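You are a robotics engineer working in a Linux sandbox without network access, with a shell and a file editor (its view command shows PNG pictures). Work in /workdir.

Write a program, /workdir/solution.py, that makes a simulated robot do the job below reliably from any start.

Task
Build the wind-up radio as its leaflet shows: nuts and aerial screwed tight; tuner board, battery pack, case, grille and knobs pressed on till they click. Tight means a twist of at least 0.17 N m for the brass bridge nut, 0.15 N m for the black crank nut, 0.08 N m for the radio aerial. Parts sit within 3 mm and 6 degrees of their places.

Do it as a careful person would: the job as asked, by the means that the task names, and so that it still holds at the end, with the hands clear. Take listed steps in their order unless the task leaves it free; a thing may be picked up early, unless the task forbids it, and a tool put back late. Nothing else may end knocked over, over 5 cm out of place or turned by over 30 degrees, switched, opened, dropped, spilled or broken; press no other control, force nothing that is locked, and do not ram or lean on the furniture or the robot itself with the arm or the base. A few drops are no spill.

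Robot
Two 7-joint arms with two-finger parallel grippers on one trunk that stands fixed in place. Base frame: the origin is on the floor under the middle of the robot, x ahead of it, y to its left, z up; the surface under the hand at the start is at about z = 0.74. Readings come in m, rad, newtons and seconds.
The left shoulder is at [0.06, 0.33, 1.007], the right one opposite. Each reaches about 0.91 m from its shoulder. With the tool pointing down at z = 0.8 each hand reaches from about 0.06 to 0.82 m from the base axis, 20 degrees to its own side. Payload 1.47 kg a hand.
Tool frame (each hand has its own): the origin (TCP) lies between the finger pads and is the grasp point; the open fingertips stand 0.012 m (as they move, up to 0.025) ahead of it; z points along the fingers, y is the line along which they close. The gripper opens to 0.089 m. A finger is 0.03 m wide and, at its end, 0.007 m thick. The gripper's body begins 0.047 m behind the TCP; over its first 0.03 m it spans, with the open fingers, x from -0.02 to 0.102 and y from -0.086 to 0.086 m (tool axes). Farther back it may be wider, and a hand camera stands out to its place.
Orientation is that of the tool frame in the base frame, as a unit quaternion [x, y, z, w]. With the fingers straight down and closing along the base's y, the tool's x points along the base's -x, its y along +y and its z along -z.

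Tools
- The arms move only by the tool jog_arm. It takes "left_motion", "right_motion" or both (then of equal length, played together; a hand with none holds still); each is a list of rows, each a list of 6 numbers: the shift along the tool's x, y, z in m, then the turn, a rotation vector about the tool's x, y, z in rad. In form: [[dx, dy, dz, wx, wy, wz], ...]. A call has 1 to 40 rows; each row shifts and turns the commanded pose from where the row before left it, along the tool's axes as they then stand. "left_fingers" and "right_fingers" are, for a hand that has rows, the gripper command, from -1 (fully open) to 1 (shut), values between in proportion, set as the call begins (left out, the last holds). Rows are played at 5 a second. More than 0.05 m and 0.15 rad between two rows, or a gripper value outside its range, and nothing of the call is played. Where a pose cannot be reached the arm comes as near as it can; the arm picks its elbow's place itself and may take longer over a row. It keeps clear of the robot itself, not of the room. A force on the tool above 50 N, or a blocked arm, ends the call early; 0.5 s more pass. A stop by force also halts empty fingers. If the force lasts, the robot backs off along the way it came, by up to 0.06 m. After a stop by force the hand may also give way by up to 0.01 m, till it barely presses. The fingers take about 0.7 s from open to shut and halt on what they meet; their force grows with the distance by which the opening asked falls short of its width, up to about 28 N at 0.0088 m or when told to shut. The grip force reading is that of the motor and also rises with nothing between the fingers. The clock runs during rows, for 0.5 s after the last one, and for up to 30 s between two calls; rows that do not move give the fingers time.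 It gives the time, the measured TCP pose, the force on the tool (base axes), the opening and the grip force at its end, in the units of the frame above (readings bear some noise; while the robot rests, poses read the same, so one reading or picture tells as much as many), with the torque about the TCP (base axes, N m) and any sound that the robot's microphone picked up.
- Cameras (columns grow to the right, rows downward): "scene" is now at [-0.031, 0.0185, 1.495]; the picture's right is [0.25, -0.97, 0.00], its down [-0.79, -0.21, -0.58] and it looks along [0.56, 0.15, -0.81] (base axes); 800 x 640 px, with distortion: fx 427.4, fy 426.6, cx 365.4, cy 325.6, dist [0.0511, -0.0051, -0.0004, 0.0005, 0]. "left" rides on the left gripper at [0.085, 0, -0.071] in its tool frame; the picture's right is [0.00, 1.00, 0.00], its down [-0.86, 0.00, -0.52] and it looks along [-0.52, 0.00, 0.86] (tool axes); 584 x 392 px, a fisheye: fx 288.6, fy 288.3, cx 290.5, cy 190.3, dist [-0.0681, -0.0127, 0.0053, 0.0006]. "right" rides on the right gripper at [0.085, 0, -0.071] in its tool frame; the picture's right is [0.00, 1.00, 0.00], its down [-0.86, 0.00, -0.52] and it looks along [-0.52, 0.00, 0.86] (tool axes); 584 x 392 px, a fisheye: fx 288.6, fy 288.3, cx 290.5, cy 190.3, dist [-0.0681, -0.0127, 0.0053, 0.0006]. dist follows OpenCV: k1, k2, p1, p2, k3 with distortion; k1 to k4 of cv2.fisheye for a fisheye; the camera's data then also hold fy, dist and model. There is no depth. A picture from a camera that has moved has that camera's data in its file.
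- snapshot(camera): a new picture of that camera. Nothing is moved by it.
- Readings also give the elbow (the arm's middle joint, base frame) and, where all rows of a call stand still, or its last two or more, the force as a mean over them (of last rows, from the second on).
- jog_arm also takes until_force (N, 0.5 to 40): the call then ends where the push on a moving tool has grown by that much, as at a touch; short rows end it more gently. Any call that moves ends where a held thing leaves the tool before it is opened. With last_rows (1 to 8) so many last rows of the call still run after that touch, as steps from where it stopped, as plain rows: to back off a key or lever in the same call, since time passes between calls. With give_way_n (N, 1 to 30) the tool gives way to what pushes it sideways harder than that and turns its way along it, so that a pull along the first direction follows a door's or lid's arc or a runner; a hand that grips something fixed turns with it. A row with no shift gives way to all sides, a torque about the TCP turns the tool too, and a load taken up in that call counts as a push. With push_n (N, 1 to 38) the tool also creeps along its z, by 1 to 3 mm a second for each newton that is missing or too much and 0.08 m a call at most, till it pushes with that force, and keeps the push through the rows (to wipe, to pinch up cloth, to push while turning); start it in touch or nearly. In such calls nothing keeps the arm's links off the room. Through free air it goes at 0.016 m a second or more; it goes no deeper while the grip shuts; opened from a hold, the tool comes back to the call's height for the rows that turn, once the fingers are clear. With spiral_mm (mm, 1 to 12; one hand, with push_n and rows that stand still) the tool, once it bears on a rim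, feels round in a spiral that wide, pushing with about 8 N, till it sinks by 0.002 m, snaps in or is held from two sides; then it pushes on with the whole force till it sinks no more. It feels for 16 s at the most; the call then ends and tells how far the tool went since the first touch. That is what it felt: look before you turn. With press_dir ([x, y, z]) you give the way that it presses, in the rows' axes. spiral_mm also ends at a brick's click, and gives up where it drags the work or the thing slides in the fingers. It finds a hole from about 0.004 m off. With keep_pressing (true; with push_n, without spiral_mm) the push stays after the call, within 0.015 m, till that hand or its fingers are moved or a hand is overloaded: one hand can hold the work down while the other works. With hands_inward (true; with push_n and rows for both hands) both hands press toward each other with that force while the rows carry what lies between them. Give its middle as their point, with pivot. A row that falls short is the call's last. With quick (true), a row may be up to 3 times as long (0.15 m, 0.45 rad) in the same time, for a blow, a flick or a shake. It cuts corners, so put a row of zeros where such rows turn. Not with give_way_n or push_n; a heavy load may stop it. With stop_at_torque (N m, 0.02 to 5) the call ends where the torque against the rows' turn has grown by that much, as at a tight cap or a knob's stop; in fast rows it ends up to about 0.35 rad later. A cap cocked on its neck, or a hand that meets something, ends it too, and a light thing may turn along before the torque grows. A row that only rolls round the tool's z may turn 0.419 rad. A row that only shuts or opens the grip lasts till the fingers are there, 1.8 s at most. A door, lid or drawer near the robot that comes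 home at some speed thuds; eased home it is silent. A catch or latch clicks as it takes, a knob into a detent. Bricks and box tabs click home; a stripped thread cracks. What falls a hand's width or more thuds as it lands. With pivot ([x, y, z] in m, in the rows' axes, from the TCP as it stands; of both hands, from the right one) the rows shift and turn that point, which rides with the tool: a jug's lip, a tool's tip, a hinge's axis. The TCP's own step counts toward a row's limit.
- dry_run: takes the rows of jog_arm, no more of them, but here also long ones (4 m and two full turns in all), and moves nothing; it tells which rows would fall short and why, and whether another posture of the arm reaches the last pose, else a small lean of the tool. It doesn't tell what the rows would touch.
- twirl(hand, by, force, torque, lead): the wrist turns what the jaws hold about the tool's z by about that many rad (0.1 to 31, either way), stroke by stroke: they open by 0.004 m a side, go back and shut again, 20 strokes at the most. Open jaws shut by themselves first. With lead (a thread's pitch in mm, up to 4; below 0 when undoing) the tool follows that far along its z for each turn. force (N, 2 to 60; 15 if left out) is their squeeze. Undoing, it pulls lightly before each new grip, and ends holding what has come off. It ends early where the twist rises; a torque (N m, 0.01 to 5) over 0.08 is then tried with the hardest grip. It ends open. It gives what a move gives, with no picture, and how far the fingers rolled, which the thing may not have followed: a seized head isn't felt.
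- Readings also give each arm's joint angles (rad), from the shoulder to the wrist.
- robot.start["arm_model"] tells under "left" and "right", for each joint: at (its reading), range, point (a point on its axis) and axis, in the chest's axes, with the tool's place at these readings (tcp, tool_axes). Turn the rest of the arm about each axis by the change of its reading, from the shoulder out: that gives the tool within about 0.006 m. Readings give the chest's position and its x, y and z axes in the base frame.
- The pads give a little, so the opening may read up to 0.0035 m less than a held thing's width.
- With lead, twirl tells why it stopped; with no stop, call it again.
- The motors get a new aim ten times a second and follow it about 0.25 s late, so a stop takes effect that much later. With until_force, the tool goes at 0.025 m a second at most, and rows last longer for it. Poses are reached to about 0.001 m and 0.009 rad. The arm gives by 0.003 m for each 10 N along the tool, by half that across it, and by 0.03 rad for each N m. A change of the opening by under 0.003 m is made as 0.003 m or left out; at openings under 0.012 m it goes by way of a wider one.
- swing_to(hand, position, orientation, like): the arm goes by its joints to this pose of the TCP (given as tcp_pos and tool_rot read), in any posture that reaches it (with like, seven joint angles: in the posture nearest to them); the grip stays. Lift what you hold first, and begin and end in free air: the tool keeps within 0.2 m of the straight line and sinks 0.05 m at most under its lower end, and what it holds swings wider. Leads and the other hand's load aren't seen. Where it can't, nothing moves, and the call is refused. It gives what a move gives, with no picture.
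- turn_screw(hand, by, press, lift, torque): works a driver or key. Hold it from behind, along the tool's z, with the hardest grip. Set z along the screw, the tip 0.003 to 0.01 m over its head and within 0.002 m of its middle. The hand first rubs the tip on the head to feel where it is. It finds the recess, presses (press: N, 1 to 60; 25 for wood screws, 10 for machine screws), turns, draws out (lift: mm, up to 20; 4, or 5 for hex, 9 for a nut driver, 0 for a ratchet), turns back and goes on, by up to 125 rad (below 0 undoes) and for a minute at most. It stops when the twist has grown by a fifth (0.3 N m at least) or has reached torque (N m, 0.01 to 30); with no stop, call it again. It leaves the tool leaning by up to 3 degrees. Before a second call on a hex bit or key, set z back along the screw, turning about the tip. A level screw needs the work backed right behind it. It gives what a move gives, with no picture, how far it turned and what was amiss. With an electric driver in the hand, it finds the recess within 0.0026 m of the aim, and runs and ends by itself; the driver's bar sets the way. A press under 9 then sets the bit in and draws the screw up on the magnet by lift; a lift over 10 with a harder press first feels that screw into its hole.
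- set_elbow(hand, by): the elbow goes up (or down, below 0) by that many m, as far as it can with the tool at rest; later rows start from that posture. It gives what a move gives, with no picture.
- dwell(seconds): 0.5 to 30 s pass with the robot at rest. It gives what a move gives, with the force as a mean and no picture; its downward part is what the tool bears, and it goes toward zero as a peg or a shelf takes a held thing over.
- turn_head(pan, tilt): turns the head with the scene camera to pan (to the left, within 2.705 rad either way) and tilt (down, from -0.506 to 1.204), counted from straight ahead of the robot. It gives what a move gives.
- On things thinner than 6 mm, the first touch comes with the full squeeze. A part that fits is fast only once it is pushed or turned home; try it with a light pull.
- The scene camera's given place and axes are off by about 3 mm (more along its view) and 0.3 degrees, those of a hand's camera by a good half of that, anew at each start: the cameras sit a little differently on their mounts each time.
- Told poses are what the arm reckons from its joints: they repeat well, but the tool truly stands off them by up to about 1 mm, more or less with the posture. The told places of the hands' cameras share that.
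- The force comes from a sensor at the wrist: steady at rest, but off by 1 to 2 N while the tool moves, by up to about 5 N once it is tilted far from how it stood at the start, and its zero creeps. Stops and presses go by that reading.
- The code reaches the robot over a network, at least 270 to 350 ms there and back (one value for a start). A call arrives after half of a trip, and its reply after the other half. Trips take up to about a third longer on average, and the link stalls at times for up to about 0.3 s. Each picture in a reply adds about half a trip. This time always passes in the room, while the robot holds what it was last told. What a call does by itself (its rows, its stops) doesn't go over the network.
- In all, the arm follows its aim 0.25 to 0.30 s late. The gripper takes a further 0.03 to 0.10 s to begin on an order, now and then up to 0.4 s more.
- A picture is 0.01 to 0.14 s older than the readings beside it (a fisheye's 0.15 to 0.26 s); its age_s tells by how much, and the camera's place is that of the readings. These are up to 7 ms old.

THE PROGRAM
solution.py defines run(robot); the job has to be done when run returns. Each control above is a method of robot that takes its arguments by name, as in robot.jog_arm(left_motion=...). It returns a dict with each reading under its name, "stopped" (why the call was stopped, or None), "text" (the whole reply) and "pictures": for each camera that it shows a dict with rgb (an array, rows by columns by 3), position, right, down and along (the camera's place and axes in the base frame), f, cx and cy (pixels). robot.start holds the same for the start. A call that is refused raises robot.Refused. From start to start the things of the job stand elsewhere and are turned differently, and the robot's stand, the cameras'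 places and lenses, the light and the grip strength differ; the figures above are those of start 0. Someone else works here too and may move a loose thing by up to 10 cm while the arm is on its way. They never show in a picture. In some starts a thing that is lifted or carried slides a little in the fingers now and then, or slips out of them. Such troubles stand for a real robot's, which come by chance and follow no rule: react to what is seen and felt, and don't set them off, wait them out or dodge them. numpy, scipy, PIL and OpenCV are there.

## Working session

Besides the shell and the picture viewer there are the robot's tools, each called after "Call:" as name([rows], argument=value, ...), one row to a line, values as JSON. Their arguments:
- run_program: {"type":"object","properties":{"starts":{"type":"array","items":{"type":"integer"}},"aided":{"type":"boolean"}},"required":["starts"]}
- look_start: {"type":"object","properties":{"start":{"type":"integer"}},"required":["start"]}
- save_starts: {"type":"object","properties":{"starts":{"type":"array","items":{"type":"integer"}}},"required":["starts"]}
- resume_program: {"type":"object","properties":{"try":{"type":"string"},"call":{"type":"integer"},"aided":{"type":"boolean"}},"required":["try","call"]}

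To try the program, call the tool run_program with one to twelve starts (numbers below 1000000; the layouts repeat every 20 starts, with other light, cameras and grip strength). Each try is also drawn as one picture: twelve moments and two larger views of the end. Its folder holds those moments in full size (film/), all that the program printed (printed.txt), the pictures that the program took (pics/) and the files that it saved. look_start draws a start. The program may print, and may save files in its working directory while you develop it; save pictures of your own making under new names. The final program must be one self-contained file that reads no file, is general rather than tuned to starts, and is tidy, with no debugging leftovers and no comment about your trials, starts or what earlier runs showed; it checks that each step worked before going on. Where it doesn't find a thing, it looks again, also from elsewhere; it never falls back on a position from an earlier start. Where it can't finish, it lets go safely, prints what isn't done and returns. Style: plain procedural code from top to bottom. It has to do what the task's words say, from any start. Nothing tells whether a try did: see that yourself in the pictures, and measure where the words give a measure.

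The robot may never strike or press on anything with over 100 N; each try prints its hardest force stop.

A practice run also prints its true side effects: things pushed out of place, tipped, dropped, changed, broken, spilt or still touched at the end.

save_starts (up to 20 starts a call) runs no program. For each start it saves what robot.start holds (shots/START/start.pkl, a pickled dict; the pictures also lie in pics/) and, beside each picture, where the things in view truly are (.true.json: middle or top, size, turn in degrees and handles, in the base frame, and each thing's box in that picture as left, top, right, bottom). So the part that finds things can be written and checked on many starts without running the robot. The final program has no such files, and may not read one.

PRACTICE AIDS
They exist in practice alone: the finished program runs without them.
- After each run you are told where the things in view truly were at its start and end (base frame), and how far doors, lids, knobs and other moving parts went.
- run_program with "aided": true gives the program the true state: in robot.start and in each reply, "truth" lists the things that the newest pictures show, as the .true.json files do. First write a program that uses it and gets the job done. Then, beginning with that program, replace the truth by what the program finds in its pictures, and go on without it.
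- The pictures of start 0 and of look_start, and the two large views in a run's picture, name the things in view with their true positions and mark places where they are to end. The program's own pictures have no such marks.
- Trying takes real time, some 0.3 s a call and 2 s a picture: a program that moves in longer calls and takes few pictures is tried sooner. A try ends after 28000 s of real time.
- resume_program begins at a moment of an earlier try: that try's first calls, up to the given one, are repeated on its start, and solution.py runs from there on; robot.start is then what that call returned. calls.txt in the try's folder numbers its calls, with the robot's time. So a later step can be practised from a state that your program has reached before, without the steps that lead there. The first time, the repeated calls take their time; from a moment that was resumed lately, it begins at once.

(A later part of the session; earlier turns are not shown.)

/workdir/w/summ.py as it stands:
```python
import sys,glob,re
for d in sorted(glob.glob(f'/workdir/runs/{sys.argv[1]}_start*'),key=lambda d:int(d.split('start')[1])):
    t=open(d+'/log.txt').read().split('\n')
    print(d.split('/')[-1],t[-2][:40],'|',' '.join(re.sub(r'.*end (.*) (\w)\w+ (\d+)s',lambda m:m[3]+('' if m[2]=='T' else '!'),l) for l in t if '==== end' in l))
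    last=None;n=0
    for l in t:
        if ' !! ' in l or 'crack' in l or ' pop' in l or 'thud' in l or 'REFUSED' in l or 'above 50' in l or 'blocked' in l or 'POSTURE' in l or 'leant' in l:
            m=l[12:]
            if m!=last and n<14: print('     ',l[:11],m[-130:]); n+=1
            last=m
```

Call:
run_program(starts=[215,204,211,208,200,207,216,202,205,210,217,212])

```text
start 215: the program ran to its end; ended at 1820 s after 996 calls; force stops 0; side effects: none; picture: runs/031_start215/film.png
truly, at the start (base frame, m): radio chassis middle [0.517, 0.141, 0.796], turned -91.0 degrees; spring drum middle [0.663, -0.316, 0.78], turned -126.0 degrees; cream gear middle [0.367, -0.145, 0.756], turned 53.0 degrees; red gear middle [0.369, -0.056, 0.757], turned 92.0 degrees; small dynamo middle [0.639, 0.074, 0.756], turned 103.0 degrees; white spacer middle [0.445, -0.053, 0.757], turned -123.0 degrees; white spacer middle [0.689, 0.065, 0.757], turned -177.0 degrees; blue gear bridge middle [0.492, -0.126, 0.769], turned -90.0 degrees; small loudspeaker middle [0.532, -0.328, 0.764], turned 22.0 degrees; yellow crank middle [0.384, -0.228, 0.755], turned -137.0 degrees; brass bridge nut middle [0.737, -0.071, 0.747], turned 114.0 degrees; brass bridge nut middle [0.652, 0.017, 0.747], turned 35.0 degrees; tuner board middle [0.354, 0.164, 0.749], turned 2.0 degrees; green battery pack middle [0.385, 0.004, 0.747], turned -154.0 degrees; teal radio case middle [0.584, 0.474, 0.779], turned -99.0 degrees; speaker grille middle [0.378, 0.421, 0.747], turned 137.0 degrees
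truly, at the end (base frame, m): radio chassis middle [0.517, 0.138, 0.796], turned -92.0 degrees; spring drum middle [0.553, 0.187, 0.792], turned -66.0 degrees; yellow crank middle [0.552, 0.165, 0.847], turned -94.0 degrees; teal radio case middle [0.517, 0.138, 0.791], turned -92.0 degrees; speaker grille middle [0.484, 0.207, 0.822], turned -175.0 degrees; black crank nut middle [0.553, 0.187, 0.849], turned -88.0 degrees; radio aerial middle [0.558, 0.038, 0.869], turned -81.0 degrees; orange radio knob middle [0.484, 0.096, 0.824], turned 16.0 degrees; orange radio knob middle [0.486, 0.142, 0.824], turned -106.0 degrees
undone [] troubles ['172 spacer: the spacer slipped out of the fingers']

start 204: the program ran to its end; ended at 1593 s after 865 calls; force stops 0; side effects: none; picture: runs/031_start204/film.png
truly, at the start (base frame, m): radio chassis middle [0.629, 0.167, 0.796], turned 178.0 degrees; spring drum middle [0.473, -0.105, 0.78], turned 129.0 degrees; cream gear middle [0.46, -0.324, 0.757], turned 108.0 degrees; red gear middle [0.645, -0.021, 0.757], turned 109.0 degrees; small dynamo middle [0.457, -0.017, 0.756], turned 6.0 degrees; white spacer middle [0.673, -0.072, 0.747], turned 168.0 degrees; white spacer middle [0.717, -0.08, 0.757], turned -80.0 degrees; blue gear bridge middle [0.567, -0.198, 0.769], turned -90.0 degrees; small loudspeaker middle [0.568, -0.016, 0.764], turned -69.0 degrees; yellow crank middle [0.463, 0.053, 0.755], turned 90.0 degrees; brass bridge nut middle [0.762, 0.039, 0.747], turned -14.0 degrees; brass bridge nut middle [0.451, -0.231, 0.747], turned -162.0 degrees; tuner board middle [0.352, 0.14, 0.745], turned 85.0 degrees; green battery pack middle [0.382, -0.094, 0.747], turned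 -162.0 degrees; teal radio case middle [0.617, 0.455, 0.779], turned -179.0 degrees; speaker grille middle [0.39, 0.329, 0.747], turned 104.0 degrees
truly, at the end (base frame, m): radio chassis middle [0.628, 0.167, 0.796], turned 178.0 degrees; spring drum middle [0.677, 0.13, 0.792], turned 133.0 degrees; yellow crank middle [0.654, 0.131, 0.847], turned 177.0 degrees; teal radio case middle [0.628, 0.167, 0.791], turned 178.0 degrees; speaker grille middle [0.697, 0.2, 0.822], turned 104.0 degrees; black crank nut middle [0.676, 0.13, 0.849], turned -34.0 degrees; radio aerial middle [0.528, 0.125, 0.869], turned -86.0 degrees; orange radio knob middle [0.632, 0.198, 0.824], turned 93.0 degrees; orange radio knob middle [0.586, 0.2, 0.824], turned -158.0 degrees
undone [] troubles []

start 211: the program ran to its end; ended at 1316 s after 709 calls; force stops 0; side effects: none; picture: runs/031_start211/film.png
truly, at the start (base frame, m): radio chassis middle [0.49, 0.067, 0.796], turned 151.0 degrees; spring drum middle [0.309, -0.269, 0.78], turned -104.0 degrees; cream gear middle [0.394, -0.231, 0.757], turned -88.0 degrees; red gear middle [0.305, -0.089, 0.757], turned -65.0 degrees; small dynamo middle [0.643, -0.196, 0.754], turned -90.0 degrees; white spacer middle [0.65, -0.252, 0.757], turned -30.0 degrees; white spacer middle [0.51, -0.414, 0.757], turned -51.0 degrees; blue gear bridge middle [0.459, -0.201, 0.769], turned -91.0 degrees; small loudspeaker middle [0.631, -0.427, 0.764], turned -59.0 degrees; yellow crank middle [0.283, -0.172, 0.755], turned 98.0 degrees; brass bridge nut middle [0.301, -0.341, 0.747], turned 12.0 degrees; brass bridge nut middle [0.373, -0.239, 0.747], turned -109.0 degrees; tuner board middle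 [0.247, 0.024, 0.749], turned -3.0 degrees; green battery pack middle [0.301, 0.289, 0.747], turned -19.0 degrees; teal radio case middle [0.54, 0.475, 0.779], turned -111.0 degrees; speaker grille middle [0.379, 0.515, 0.747], turned -1.0 degrees
truly, at the end (base frame, m): radio chassis middle [0.49, 0.067, 0.796], turned 151.0 degrees; spring drum middle [0.516, 0.012, 0.792], turned -98.0 degrees; cream gear middle [0.486, 0.029, 0.769], turned 56.0 degrees; red gear middle [0.459, 0.044, 0.769], turned 39.0 degrees; small dynamo middle [0.436, 0.056, 0.768], turned -168.0 degrees; white spacer middle [0.408, 0.073, 0.769], turned 24.0 degrees; white spacer middle [0.553, -0.008, 0.769], turned -129.0 degrees; blue gear bridge middle [0.48, 0.032, 0.79], turned 150.0 degrees; small loudspeaker middle [0.631, -0.427, 0.764], turned -59.0 degrees; yellow crank middle [0.283, -0.172, 0.755], turned 98.0 degrees; brass bridge nut middle [0.553, -0.009, 0.8], turned 172.0 degrees; brass bridge nut middle [0.432, -0.137, 0.752], turned -138.0 degrees; tuner board middle [0.247, 0.024, 0.749], turned -3.0 degrees; green battery pack middle [0.301, 0.289, 0.747], turned -19.0 degrees; teal radio case middle [0.54, 0.475, 0.779], turned -111.0 degrees; speaker grille middle [0.379, 0.515, 0.747], turned -1.0 degrees
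undone ['brass nut', 'battery', 'tuner', 'speaker', 'case', 'knob', 'knob', 'grille', 'crank', 'aerial', 'black nut'] troubles ['323 brass nut: the brass nut slipped out of the fingers', '356 brass nut: the brass nut slipped out of the fingers', '487 brass nut: no way was found to take the brass nut', '506 brass nut: no way was found to take the brass nut', '522 brass nut: no way was found to take the brass nut', '540 brass nut: no way was found to take the brass nut', '558 brass nut: no way was found to take the brass nut', '574 brass nut: no way was found to take the brass nut', '590 brass nut: no way was found to take the brass nut', '606 brass nut: no way was found to take the brass nut', '622 brass nut: no way was found to take the brass nut', '638 brass nut: no way was found to take the brass nut']

start 208: the program ran to its end; ended at 1607 s after 874 calls; force stops 0; side effects: none; picture: runs/031_start208/film.png
truly, at the start (base frame, m): radio chassis middle [0.57, 0.2, 0.796], turned -90.0 degrees; spring drum middle [0.669, -0.289, 0.78], turned -153.0 degrees; cream gear middle [0.725, -0.103, 0.756], turned 13.0 degrees; red gear middle [0.486, 0.021, 0.757], turned -154.0 degrees; small dynamo middle [0.449, -0.058, 0.756], turned -157.0 degrees; white spacer middle [0.613, -0.097, 0.771], turned 9.0 degrees; white spacer middle [0.659, -0.065, 0.771], turned 70.0 degrees; blue gear bridge middle [0.542, -0.076, 0.769], turned -90.0 degrees; small loudspeaker middle [0.435, -0.251, 0.764], turned 138.0 degrees; yellow crank middle [0.412, 0.411, 0.755], turned 4.0 degrees; brass bridge nut middle [0.43, 0.164, 0.747], turned -75.0 degrees; brass bridge nut middle [0.359, 0.017, 0.747], turned 11.0 degrees; tuner board middle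 [0.697, 0.089, 0.749], turned -45.0 degrees; green battery pack middle [0.542, 0.376, 0.747], turned 29.0 degrees; teal radio case middle [0.772, 0.538, 0.779], turned 138.0 degrees; speaker grille middle [0.472, 0.587, 0.747], turned -62.0 degrees
truly, at the end (base frame, m): radio chassis middle [0.569, 0.202, 0.796], turned -90.0 degrees; spring drum middle [0.604, 0.252, 0.792], turned 156.0 degrees; yellow crank middle [0.604, 0.229, 0.847], turned -92.0 degrees; teal radio case middle [0.569, 0.202, 0.791], turned -90.0 degrees; speaker grille middle [0.534, 0.269, 0.822], turned -61.0 degrees; black crank nut middle [0.604, 0.252, 0.849], turned -131.0 degrees; radio aerial middle [0.615, 0.104, 0.869], turned -77.0 degrees; orange radio knob middle [0.538, 0.158, 0.824], turned -101.0 degrees; orange radio knob middle [0.538, 0.204, 0.824], turned 26.0 degrees
undone [] troubles ["39 dynamo: the dynamo isn't where it was"]

start 200: the program ran to its end; ended at 1700 s after 941 calls; force stops 0; side effects: none; picture: runs/031_start200/film.png
truly, at the start (base frame, m): radio chassis middle [0.462, 0.219, 0.796], turned -180.0 degrees; spring drum middle [0.7, -0.037, 0.78], turned 18.0 degrees; cream gear middle [0.571, -0.083, 0.771], turned -51.0 degrees; red gear middle [0.354, 0.005, 0.757], turned -114.0 degrees; small dynamo middle [0.509, -0.235, 0.754], turned -30.0 degrees; white spacer middle [0.343, 0.087, 0.757], turned -56.0 degrees; white spacer middle [0.313, 0.223, 0.757], turned 104.0 degrees; blue gear bridge middle [0.492, -0.026, 0.769], turned -90.0 degrees; small loudspeaker middle [0.585, -0.257, 0.764], turned 93.0 degrees; yellow crank middle [0.299, 0.294, 0.755], turned 99.0 degrees; brass bridge nut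 middle [0.326, 0.098, 0.747], turned -147.0 degrees; brass bridge nut middle [0.635, 0.172, 0.747], turned -55.0 degrees; tuner board middle [0.626, 0.379, 0.749], turned -77.0 degrees; green battery pack middle [0.399, 0.518, 0.747], turned -66.0 degrees; teal radio case middle [0.62, 0.628, 0.779], turned 51.0 degrees; speaker grille middle [0.298, 0.52, 0.747], turned -63.0 degrees
truly, at the end (base frame, m): radio chassis middle [0.459, 0.219, 0.796], turned 179.0 degrees; spring drum middle [0.508, 0.183, 0.792], turned 28.0 degrees; yellow crank middle [0.486, 0.184, 0.847], turned 176.0 degrees; teal radio case middle [0.459, 0.219, 0.791], turned 179.0 degrees; speaker grille middle [0.527, 0.253, 0.822], turned -78.0 degrees; black crank nut middle [0.508, 0.183, 0.849], turned 179.0 degrees; radio aerial middle [0.36, 0.175, 0.869], turned -101.0 degrees; orange radio knob middle [0.416, 0.25, 0.824], turned 97.0 degrees; orange radio knob middle [0.462, 0.249, 0.824], turned 14.0 degrees
undone [] troubles ["597 speaker: the speaker isn't where it was"]

start 207: the program ran to its end; ended at 2252 s after 1242 calls; force stops 0; side effects: none; picture: runs/031_start207/film.png
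truly, at the start (base frame, m): radio chassis middle [0.489, 0.265, 0.796], turned -95.0 degrees; spring drum middle [0.385, 0.079, 0.78], turned -170.0 degrees; cream gear middle [0.557, -0.24, 0.757], turned 76.0 degrees; red gear middle [0.617, 0.15, 0.757], turned -18.0 degrees; small dynamo middle [0.506, -0.173, 0.77], turned -47.0 degrees; white spacer middle [0.602, 0.248, 0.757], turned -87.0 degrees; white spacer middle [0.506, -0.095, 0.771], turned -175.0 degrees; blue gear bridge middle [0.461, -0.056, 0.769], turned -95.0 degrees; small loudspeaker middle [0.35, -0.168, 0.764], turned 26.0 degrees; yellow crank middle [0.342, -0.032, 0.755], turned -143.0 degrees; brass bridge nut middle [0.253, 0.1, 0.747], turned -30.0 degrees; brass bridge nut middle [0.361, 0.337, 0.747], turned 56.0 degrees; tuner board middle [0.272, 0.23, 0.749], turned -142.0 degrees; green battery pack middle [0.58, 0.091, 0.747], turned 174.0 degrees; teal radio case middle [0.623, 0.59, 0.779], turned -76.0 degrees; speaker grille middle [0.321, 0.583, 0.747], turned -7.0 degrees
truly, at the end (base frame, m): radio chassis middle [0.489, 0.264, 0.796], turned -96.0 degrees; spring drum middle [0.529, 0.31, 0.792], turned -156.0 degrees; yellow crank middle [0.527, 0.288, 0.847], turned -98.0 degrees; teal radio case middle [0.489, 0.264, 0.791], turned -96.0 degrees; speaker grille middle [0.462, 0.335, 0.822], turned -12.0 degrees; black crank nut middle [0.529, 0.31, 0.849], turned 44.0 degrees; radio aerial middle [0.524, 0.162, 0.869], turned -69.0 degrees; orange radio knob middle [0.459, 0.27, 0.824], turned 47.0 degrees; orange radio knob middle [0.454, 0.224, 0.824], turned -103.0 degrees
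undone [] troubles ["270 brass nut: the brass nut isn't where it was", '601 tuner: the hand found no way', '608 tuner: the hand found no way', '618 tuner: the hand found no way', '623 tuner: the hand found no way', '977 black nut: the hand found no way', '978 black nut: the hand found no way', '1113 black nut: the black nut still lies badly']

start 216: the program ran to its end; ended at 1782 s after 977 calls; force stops 0; side effects: none; picture: runs/031_start216/film.png
truly, at the start (base frame, m): radio chassis middle [0.581, 0.272, 0.796], turned 104.0 degrees; spring drum middle [0.336, 0.032, 0.78], turned 5.0 degrees; cream gear middle [0.543, -0.126, 0.771], turned 14.0 degrees; red gear middle [0.505, 0.109, 0.756], turned 94.0 degrees; small dynamo middle [0.676, 0.08, 0.756], turned -73.0 degrees; white spacer middle [0.393, -0.126, 0.757], turned 123.0 degrees; white spacer middle [0.552, -0.251, 0.757], turned 37.0 degrees; blue gear bridge middle [0.492, -0.026, 0.769], turned -90.0 degrees; small loudspeaker middle [0.812, -0.085, 0.764], turned 34.0 degrees; yellow crank middle [0.347, 0.116, 0.755], turned -139.0 degrees; brass bridge nut middle [0.434, 0.321, 0.747], turned 111.0 degrees; brass bridge nut middle [0.439, -0.077, 0.747], turned 60.0 degrees; tuner board middle [0.405, 0.221, 0.749], turned 119.0 degrees; green battery pack middle [0.424, 0.103, 0.747], turned -112.0 degrees; teal radio case middle [0.581, 0.556, 0.779], turned -86.0 degrees; speaker grille middle [0.406, 0.437, 0.747], turned 124.0 degrees
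truly, at the end (base frame, m): radio chassis middle [0.579, 0.272, 0.796], turned 104.0 degrees; spring drum middle [0.557, 0.215, 0.792], turned 12.0 degrees; yellow crank middle [0.552, 0.237, 0.847], turned 102.0 degrees; teal radio case middle [0.579, 0.272, 0.791], turned 104.0 degrees; speaker grille middle [0.629, 0.214, 0.822], turned 131.0 degrees; black crank nut middle [0.557, 0.215, 0.849], turned -134.0 degrees; radio aerial middle [0.513, 0.357, 0.869], turned -86.0 degrees; orange radio knob middle [0.599, 0.321, 0.824], turned 21.0 degrees; orange radio knob middle [0.61, 0.277, 0.824], turned -156.0 degrees
undone [] troubles ["605 speaker: the speaker isn't where it was"]

start 202: the program ran to its end; ended at 1745 s after 930 calls; force stops 0; side effects: none; picture: runs/031_start202/film.png
truly, at the start (base frame, m): radio chassis middle [0.52, 0.2, 0.796], turned -90.0 degrees; spring drum middle [0.386, -0.054, 0.78], turned -104.0 degrees; cream gear middle [0.614, -0.134, 0.771], turned 2.0 degrees; red gear middle [0.439, 0.031, 0.757], turned 160.0 degrees; small dynamo middle [0.675, -0.279, 0.754], turned 178.0 degrees; white spacer middle [0.321, 0.164, 0.757], turned 49.0 degrees; white spacer middle [0.403, 0.125, 0.757], turned -122.0 degrees; blue gear bridge middle [0.533, -0.084, 0.769], turned -88.0 degrees; small loudspeaker middle [0.413, -0.19, 0.764], turned 21.0 degrees; yellow crank middle [0.377, 0.027, 0.755], turned 93.0 degrees; brass bridge nut middle [0.322, 0.038, 0.747], turned -15.0 degrees; brass bridge nut middle [0.668, 0.12, 0.747], turned -127.0 degrees; tuner board middle [0.379, 0.316, 0.749], turned 44.0 degrees; green battery pack middle [0.669, 0.246, 0.747], turned 7.0 degrees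; teal radio case middle [0.573, 0.52, 0.779], turned -91.0 degrees; speaker grille middle [0.394, 0.59, 0.747], turned -169.0 degrees
truly, at the end (base frame, m): radio chassis middle [0.519, 0.201, 0.796], turned -90.0 degrees; spring drum middle [0.554, 0.251, 0.792], turned -109.0 degrees; yellow crank middle [0.553, 0.229, 0.847], turned -93.0 degrees; teal radio case middle [0.519, 0.201, 0.791], turned -90.0 degrees; speaker grille middle [0.484, 0.269, 0.822], turned -162.0 degrees; black crank nut middle [0.554, 0.251, 0.849], turned 168.0 degrees; radio aerial middle [0.564, 0.103, 0.869], turned -94.0 degrees; orange radio knob middle [0.488, 0.158, 0.824], turned -44.0 degrees; orange radio knob middle [0.488, 0.204, 0.824], turned 175.0 degrees
undone [] troubles ["140 cream gear: the cream gear isn't where it was"]

start 205: the program ran to its end; ended at 1494 s after 815 calls; force stops 0; side effects: none; picture: runs/031_start205/film.png
truly, at the start (base frame, m): radio chassis middle [0.554, 0.083, 0.796], turned 62.0 degrees; spring drum middle [0.713, -0.234, 0.78], turned -155.0 degrees; cream gear middle [0.454, -0.387, 0.757], turned -112.0 degrees; red gear middle [0.537, -0.433, 0.757], turned -99.0 degrees; small dynamo middle [0.56, -0.167, 0.77], turned 146.0 degrees; white spacer middle [0.397, -0.311, 0.757], turned 30.0 degrees; white spacer middle [0.399, -0.217, 0.757], turned -160.0 degrees; blue gear bridge middle [0.468, -0.227, 0.769], turned -86.0 degrees; small loudspeaker middle [0.72, -0.386, 0.764], turned -146.0 degrees; yellow crank middle [0.357, -0.044, 0.755], turned -67.0 degrees; brass bridge nut middle [0.381, 0.061, 0.747], turned -124.0 degrees; brass bridge nut middle [0.351, -0.343, 0.747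], turned -74.0 degrees; tuner board middle [0.33, 0.153, 0.749], turned -165.0 degrees; green battery pack middle [0.375, 0.256, 0.747], turned 147.0 degrees; teal radio case middle [0.685, 0.424, 0.779], turned -178.0 degrees; speaker grille middle [0.492, 0.358, 0.747], turned -29.0 degrees
truly, at the end (base frame, m): radio chassis middle [0.554, 0.083, 0.796], turned 62.0 degrees; spring drum middle [0.5, 0.055, 0.792], turned -149.0 degrees; yellow crank middle [0.51, 0.075, 0.847], turned 61.0 degrees; teal radio case middle [0.554, 0.083, 0.791], turned 62.0 degrees; speaker grille middle [0.553, 0.006, 0.822], turned -66.0 degrees; black crank nut middle [0.5, 0.055, 0.849], turned -54.0 degrees; radio aerial middle [0.561, 0.191, 0.869], turned -41.0 degrees; orange radio knob middle [0.602, 0.106, 0.824], turned 40.0 degrees; orange radio knob middle [0.58, 0.066, 0.824], turned -151.0 degrees
undone [] troubles []

start 210: the program ran to its end; ended at 1579 s after 895 calls; force stops 0; side effects: none; picture: runs/031_start210/film.png
truly, at the start (base frame, m): radio chassis middle [0.57, 0.2, 0.796], turned -90.0 degrees; spring drum middle [0.596, -0.299, 0.78], turned -155.0 degrees; cream gear middle [0.7, 0.045, 0.757], turned 21.0 degrees; red gear middle [0.479, -0.091, 0.757], turned -23.0 degrees; small dynamo middle [0.724, -0.049, 0.756], turned 109.0 degrees; white spacer middle [0.7, 0.136, 0.757], turned 171.0 degrees; white spacer middle [0.457, -0.014, 0.747], turned 29.0 degrees; blue gear bridge middle [0.542, -0.076, 0.769], turned -90.0 degrees; small loudspeaker middle [0.788, -0.152, 0.764], turned 123.0 degrees; yellow crank middle [0.415, 0.08, 0.755], turned 123.0 degrees; brass bridge nut middle [0.486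, -0.037, 0.747], turned -101.0 degrees; brass bridge nut middle [0.427, -0.24, 0.747], turned -177.0 degrees; tuner board middle [0.409, 0.227, 0.749], turned -143.0 degrees; green battery pack middle [0.406, -0.173, 0.747], turned 82.0 degrees; teal radio case middle [0.598, 0.534, 0.779], turned -91.0 degrees; speaker grille middle [0.457, 0.573, 0.747], turned 18.0 degrees
truly, at the end (base frame, m): radio chassis middle [0.568, 0.201, 0.796], turned -89.0 degrees; spring drum middle [0.603, 0.252, 0.792], turned 135.0 degrees; yellow crank middle [0.603, 0.23, 0.847], turned -91.0 degrees; teal radio case middle [0.568, 0.201, 0.791], turned -89.0 degrees; speaker grille middle [0.533, 0.269, 0.822], turned 23.0 degrees; black crank nut middle [0.603, 0.252, 0.849], turned 149.0 degrees; radio aerial middle [0.615, 0.104, 0.869], turned -82.0 degrees; orange radio knob middle [0.538, 0.158, 0.824], turned -51.0 degrees; orange radio knob middle [0.537, 0.204, 0.824], turned -98.0 degrees
undone [] troubles []

start 217: the program ran to its end; ended at 1672 s after 922 calls; force stops 0; side effects: none; picture: runs/031_start217/film.png
truly, at the start (base frame, m): radio chassis middle [0.603, 0.138, 0.796], turned -45.0 degrees; spring drum middle [0.676, -0.094, 0.794], turned 31.0 degrees; cream gear middle [0.747, -0.17, 0.757], turned -178.0 degrees; red gear middle [0.679, -0.33, 0.757], turned 129.0 degrees; small dynamo middle [0.649, -0.174, 0.77], turned -7.0 degrees; white spacer middle [0.392, -0.118, 0.757], turned -131.0 degrees; white spacer middle [0.376, 0.008, 0.757], turned 127.0 degrees; blue gear bridge middle [0.542, -0.126, 0.769], turned -90.0 degrees; small loudspeaker middle [0.418, -0.226, 0.764], turned 169.0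 degrees; yellow crank middle [0.417, -0.064, 0.755], turned 154.0 degrees; brass bridge nut middle [0.405, 0.081, 0.747], turned -178.0 degrees; brass bridge nut middle [0.432, -0.005, 0.747], turned -9.0 degrees; tuner board middle [0.505, 0.359, 0.749], turned 67.0 degrees; green battery pack middle [0.413, 0.246, 0.747], turned -147.0 degrees; teal radio case middle [0.715, 0.487, 0.779], turned 84.0 degrees; speaker grille middle [0.474, 0.471, 0.747], turned -28.0 degrees
truly, at the end (base frame, m): radio chassis middle [0.603, 0.139, 0.796], turned -45.0 degrees; spring drum middle [0.593, 0.2, 0.792], turned 39.0 degrees; yellow crank middle [0.608, 0.184, 0.847], turned -46.0 degrees; teal radio case middle [0.603, 0.139, 0.791], turned -45.0 degrees; speaker grille middle [0.53, 0.163, 0.822], turned -21.0 degrees; black crank nut middle [0.593, 0.2, 0.849], turned 145.0 degrees; radio aerial middle [0.704, 0.101, 0.869], turned -74.0 degrees; orange radio knob middle [0.579, 0.12, 0.824], turned -154.0 degrees; orange radio knob middle [0.611, 0.087, 0.824], turned 77.0 degrees
undone [] troubles ['44 dynamo: the dynamo slipped out of the fingers', '825 black nut: the black nut slipped out of the fingers']

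start 212: the program ran to its end; ended at 1839 s after 980 calls; force stops 0; side effects: none; picture: runs/031_start212/film.png
truly, at the start (base frame, m): radio chassis middle [0.623, 0.204, 0.796], turned 55.0 degrees; spring drum middle [0.514, -0.313, 0.787], turned 126.0 degrees; cream gear middle [0.362, -0.168, 0.757], turned 114.0 degrees; red gear middle [0.766, -0.251, 0.757], turned -170.0 degrees; small dynamo middle [0.386, -0.098, 0.756], turned 12.0 degrees; white spacer middle [0.447, -0.069, 0.757], turned 144.0 degrees; white spacer middle [0.718, -0.197, 0.757], turned -73.0 degrees; blue gear bridge middle [0.542, -0.126, 0.769], turned -90.0 degrees; small loudspeaker middle [0.655, -0.339, 0.764], turned 86.0 degrees; yellow crank middle [0.446, 0.128, 0.755], turned -123.0 degrees; brass bridge nut middle [0.725, 0.028, 0.747], turned 125.0 degrees; brass bridge nut middle [0.486, -0.222, 0.747], turned -9.0 degrees; tuner board middle [0.431, 0.265, 0.749], turned 110.0 degrees; green battery pack middle [0.406, 0.021, 0.747], turned 24.0 degrees; teal radio case middle [0.718, 0.556, 0.779], turned 50.0 degrees; speaker grille middle [0.412, 0.47, 0.747], turned -139.0 degrees
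truly, at the end (base frame, m): radio chassis middle [0.619, 0.206, 0.796], turned 56.0 degrees; spring drum middle [0.562, 0.184, 0.792], turned -83.0 degrees; yellow crank middle [0.574, 0.202, 0.847], turned 56.0 degrees; teal radio case middle [0.619, 0.206, 0.791], turned 56.0 degrees; speaker grille middle [0.61, 0.13, 0.822], turned -134.0 degrees; black crank nut middle [0.562, 0.184, 0.849], turned 121.0 degrees; radio aerial middle [0.636, 0.312, 0.869], turned -105.0 degrees; orange radio knob middle [0.668, 0.224, 0.824], turned -178.0 degrees; orange radio knob middle [0.643, 0.186, 0.824], turned 167.0 degrees
undone [] troubles ["128 red gear: the red gear isn't where it was"]
```

```bash
cd /workdir/w; python3 summ.py 031 | grep -v POSTURE | cut -c1-220 | head -60; grep -v "^ *[0-9]* *[0-9.]*  \. " ../runs/031_start211/log.txt | sed -n '/==== 7/,$p' | cut -c1-230 | head -90
```

```text
031_start200  941 1700.1 cpu 198 rss 426 | 226 46 38 44 43 41 42 167 140 78 146 85 46 36 32 56 51 146 180
       597 1076.9 !! speaker: the speaker isn't where it was
       747 1322.3 REFUSED swing_to it found no way there; nothing moved
031_start202  930 1744.9 cpu 188 rss 425 | 172 41 95 39 38 41 39 186 150 145 155 44 37 49 55 39 39 151 172
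       140  281.7 !! cream gear: the cream gear isn't where it was
031_start204  865 1592.8 cpu 185 rss 452 | 47 39 62 42 135 56 38 174 149 73 104 38 35 38 44 62 38 159 144
031_start205  815 1493.8 cpu 166 rss 424 | 71 38 39 52 41 46 42 164 148 82 141 40 51 38 40 58 37 170 135
031_start207 1242 2251.9 cpu 285 rss 438 | 49 75 42 48 67 44 38 215 144 170 270 38 38 30 36 64 37 154 578
       270  483.4 !! brass nut: the brass nut isn't where it was
       528  950.3 REFUSED swing_to it found no way there; nothing moved
       601 1081.9 !! tuner: the hand found no way
       602 1081.9 REFUSED swing_to it found no way there; nothing moved
       608 1085.3 !! tuner: the hand found no way
       609 1085.3 REFUSED swing_to it found no way there; nothing moved
       618 1102.0 !! tuner: the hand found no way
       619 1102.0 REFUSED swing_to it found no way there; nothing moved
       623 1102.0 !! tuner: the hand found no way
       977 1739.5 !! black nut: the hand found no way
031_start208  874 1607.0 cpu 163 rss 423 | 133 88 80 44 45 42 32 177 147 73 140 45 36 38 65 33 35 154 138
        39   98.8 !! dynamo: the dynamo isn't where it was
031_start210  895 1578.8 cpu 169 rss 439 | 42 58 46 40 80 96 40 202 131 88 138 44 37 30 32 37 38 153 131
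       516  905.9 REFUSED swing_to it found no way there; nothing moved
031_start211  709 1316.0 cpu 226 rss 462 | 115 46 45 38 49 38 44 311 419!
       318  593.6 REFUSED swing_to it found no way there; nothing moved
       323  599.8 z 0.02 w0.0 heard: thud | stopped in row 17 (right hand): the held thing left the tool; the commanded pose is now the measured one
       323  599.8 !! brass nut: the brass nut slipped out of the fingers
       356  655.6 !! brass nut: the brass nut slipped out of the fingers
       487  881.9 !! brass nut: no way was found to take the brass nut
031_start212  980 1838.7 cpu 187 rss 427 | 72 75 48 254 77 40 40 194 144 75 143 40 44 45 57 54 35 201 141
       128  263.7 !! red gear: the red gear isn't where it was
       179  357.0 REFUSED swing_to it found no way there; nothing moved
031_start215  996 1820.2 cpu 201 rss 425 | 70 43 81 56 82 33 32 162 167 150 146 38 38 55 55 59 35 165 294
       172  326.0  Tz 0.01 w0.0 heard: thud | stopped in row 9 (left hand): the held thing left the tool; the commanded pose is now the measured one
       172  326.0 !! spacer: the spacer slipped out of the fingers
031_start216  977 1781.8 cpu 187 rss 443 | 49 39 50 152 47 45 38 176 149 99 138 82 47 54 53 38 66 150 194
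       605 1106.2 !! speaker: the speaker isn't where it was
031_start217  922 1672.0 cpu 190 rss 424 | 197 40 44 83 40 39 31 163 144 74 141 36 39 36 59 37 36 154 219
        44  109.4 Tz 0.01 w0.0 heard: thud | stopped in row 12 (left hand): the held thing left the tool; the commanded pose is now the measured one
        44  109.4 !! dynamo: the dynamo slipped out of the fingers
       825 1476.0 !! black nut: the black nut slipped out of the fingers
 304  570.9 ==== 7 brass nut
 304  570.9 plan brass nut[ 300. -341.  747.] tilt0 c2.0 s0.54 right cost 2.9  w24 th0 tip[0. 0. 2.] pick 0 1s
 312  585.1 refit brass nut[ 302. -342.  747.] tilt0 c2.4 s0.60 [ 1.4 -0.6  0. ]
 318  593.6 REFUSED swing_to it found no way there; nothing moved
 319  593.6 REFUSED swing_to it found no way there; nothing moved
 320  593.6 REFUSED swing_to it found no way there; nothing moved
 321  593.6 REFUSED swing_to it found no way there; nothing moved
 323  599.8 !! brass nut: the brass nut slipped out of the fingers
 323  599.8 examine [ 0.46 -0.21  0.75] 0.05
 331  615.5 POSTURE right [-1.05  0.03  0.71  2.29  0.84  1.33 -2.34] [-0.72  0.02  0.37  2.29  0.85  1.34 -2.35]
 341  629.1 recognised brass nut[ 415. -165.  747.] tilt0 c2.3 s0.70?; missing []
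 341  629.1 plan brass nut[ 372. -240.  747.] tilt0 c1.3 s0.52 left cost 0.9  w24 th0 tip[0. 0. 2.] pick 0 1s
 350  646.4 refit brass nut[ 372. -239.  747.] tilt0 c1.5 s0.76 [0.3 0.6 0.1]
 356  655.6 !! brass nut: the brass nut slipped out of the fingers
 356  655.6 examine [ 0.49 -0.09  0.75] 0.05
 373  680.1 recognised brass nut[ 429. -137.  747.] tilt0 c1.4 s0.43?; missing []
 373  680.1 examine [ 0.43 -0.14  0.75] 0.05
 389  707.4 recognised brass nut[ 413. -166.  747.] tilt0 c2.0 s0.72?; brass nut[ 432. -138.  752.] tilt90 c2.1 s0.52?; missing []
 389  707.4 plan brass nut[ 413. -166.  747.] tilt0 c2.0 s0.72 left cost 2.2  w24 th0 tip[11.  0.  2.] pick 0 1s
 396  720.1 refit brass nut[ 413. -166.  747.] tilt0 c2.1 s0.63 [-0.  -0.3  0.1]
 404  731.9 load brass nut 0.88 [-0.6  0.  -0.3] [ 0.  -0.2 -0. ]
 404  731.9 radio 0.51 [ 0.2 -1.   0.1] [-0.  -0.  -0.2]
 405  734.3 height 15.9
 406  736.0 height 6.6
 406  736.0 height 6.6
 410  740.0 radio 0.55 [-0.3  0.2  0. ] [-0. -0. -0.]
 410  740.0 refit brass nut[552. -10. 806.] tilt0 c2.3 s0.84 [ 0.1 -0.1 -0.7]
 410  740.0 arc left 45
 417  749.6 radio 0.57 [0.4 0.2 0.1] [-0.  -0.   0.1]
 470  861.3 tighten
 483  877.9 tighten -> True
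 487  881.9 radio 0.59 [-0.1 -0.3  0.2] [-0. -0.  0.]
 487  881.9 refit brass nut[552.  -9. 800.] tilt0 c1.0 s0.63 [ 0.1 -0.  -0.3]
 487  881.9 ==== end brass nut True 311s
 487  881.9 saved s8
 487  881.9 ==== 8 brass nut
 487  881.9 plan failed brass nut[ 432. -138.  752.] tilt90 c2.1 s0.52?
 487  881.9 !! brass nut: no way was found to take the brass nut
 487  881.9 examine [ 0.43 -0.14  0.75] 0.05
 506  915.0 recognised brass nut[ 431. -138.  752.] tilt90 c1.9 s0.50?; missing []
 506  915.0 plan failed brass nut[ 431. -138.  752.] tilt90 c1.9 s0.50?
 506  915.0 !! brass nut: no way was found to take the brass nut
 506  915.0 examine [ 0.43 -0.14  0.75] 0.05
 522  948.2 recognised brass nut[ 431. -138.  752.] tilt90 c1.9 s0.55?; missing []
 522  948.2 plan failed brass nut[ 431. -138.  752.] tilt90 c1.9 s0.55?
 522  948.2 !! brass nut: no way was found to take the brass nut
 522  948.2 examine [ 0.43 -0.14  0.75] 0.05
 540  981.3 recognised brass nut[ 431. -138.  752.] tilt90 c1.9 s0.51?; missing []
 540  981.3 plan failed brass nut[ 431. -138.  752.] tilt90 c1.9 s0.51?
 540  981.3 !! brass nut: no way was found to take the brass nut
 540  981.3 examine [ 0.43 -0.14  0.75] 0.05
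 558 1014.9 recognised brass nut[ 432. -138.  752.] tilt93 c1.9 s0.62?; missing []
 558 1014.9 plan failed brass nut[ 432. -138.  752.] tilt93 c1.9 s0.62?
 558 1014.9 !! brass nut: no way was found to take the brass nut
 558 1014.9 examine [ 0.43 -0.14  0.75] 0.05
 574 1046.3 recognised brass nut[ 431. -138.  752.] tilt90 c1.9 s0.52?; missing []
 574 1046.3 plan failed brass nut[ 431. -138.  752.] tilt90 c1.9 s0.52?
 574 1046.3 !! brass nut: no way was found to take the brass nut
 574 1046.3 examine [ 0.43 -0.14  0.75] 0.05
 590 1079.3 recognised brass nut[ 432. -138.  752.] tilt90 c1.9 s0.52?; missing []
 590 1079.3 plan failed brass nut[ 432. -138.  752.] tilt90 c1.9 s0.52?
 590 1079.3 !! brass nut: no way was found to take the brass nut
 590 1079.3 examine [ 0.43 -0.14  0.75] 0.05
 606 1110.3 recognised brass nut[ 432. -138.  752.] tilt90 c1.9 s0.53?; missing []
 606 1110.3 plan failed brass nut[ 432. -138.  752.] tilt90 c1.9 s0.53?
 606 1110.3 !! brass nut: no way was found to take the brass nut
 606 1110.3 examine [ 0.43 -0.14  0.75] 0.05
 622 1142.9 recognised brass nut[ 431. -138.  752.] tilt90 c2.1 s0.52?; missing []
 622 1142.9 plan failed brass nut[ 431. -138.  752.] tilt90 c2.1 s0.52?
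 622 1142.9 !! brass nut: no way was found to take the brass nut
 622 1142.9 examine [ 0.43 -0.14  0.75] 0.05
 638 1172.8 recognised brass nut[ 431. -138.  752.] tilt90 c2.0 s0.56?; missing []
 638 1172.8 plan failed brass nut[ 431. -138.  752.] tilt90 c2.0 s0.56?
 638 1172.8 !! brass nut: no way was found to take the brass nut
 638 1172.8 examine [ 0.43 -0.14  0.75] 0.05
 654 1202.8 recognised brass nut[ 431. -138.  752.] tilt90 c2.1 s0.53?; missing []
 654 1202.8 plan failed brass nut[ 431. -138.  752.] tilt90 c2.1 s0.53?
 654 1202.8 !! brass nut: no way was found to take the brass nut
 654 1202.8 examine [ 0.43 -0.14  0.75] 0.05
 672 1236.2 recognised brass nut[ 432. -138.  752.] tilt90 c1.8 s0.51?; missing []
 672 1236.2 plan failed brass nut[ 432. -138.  752.] tilt90 c1.8 s0.51?
 672 1236.2 !! brass nut: no way was found to take the brass nut
 672 1236.2 examine [ 0.43 -0.14  0.75] 0.05
 688 1267.2 recognised brass nut[ 432. -138.  752.] tilt90 c1.8 s0.51?; missing []
 688 1267.2 plan failed brass nut[ 432. -138.  752.] tilt90 c1.8 s0.51?
 688 1267.2 !! brass nut: no way was found to take the brass nut
 688 1267.2 examine [ 0.43 -0.14  0.75] 0.05
 706 1300.7 recognised brass nut[ 432. -138.  752.] tilt90 c1.9 s0.49?; missing []
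 706 1300.7 plan failed brass nut[ 432. -138.  752.] tilt90 c1.9 s0.49?
 706 1300.7 !! brass nut: no way was found to take the brass nut
```

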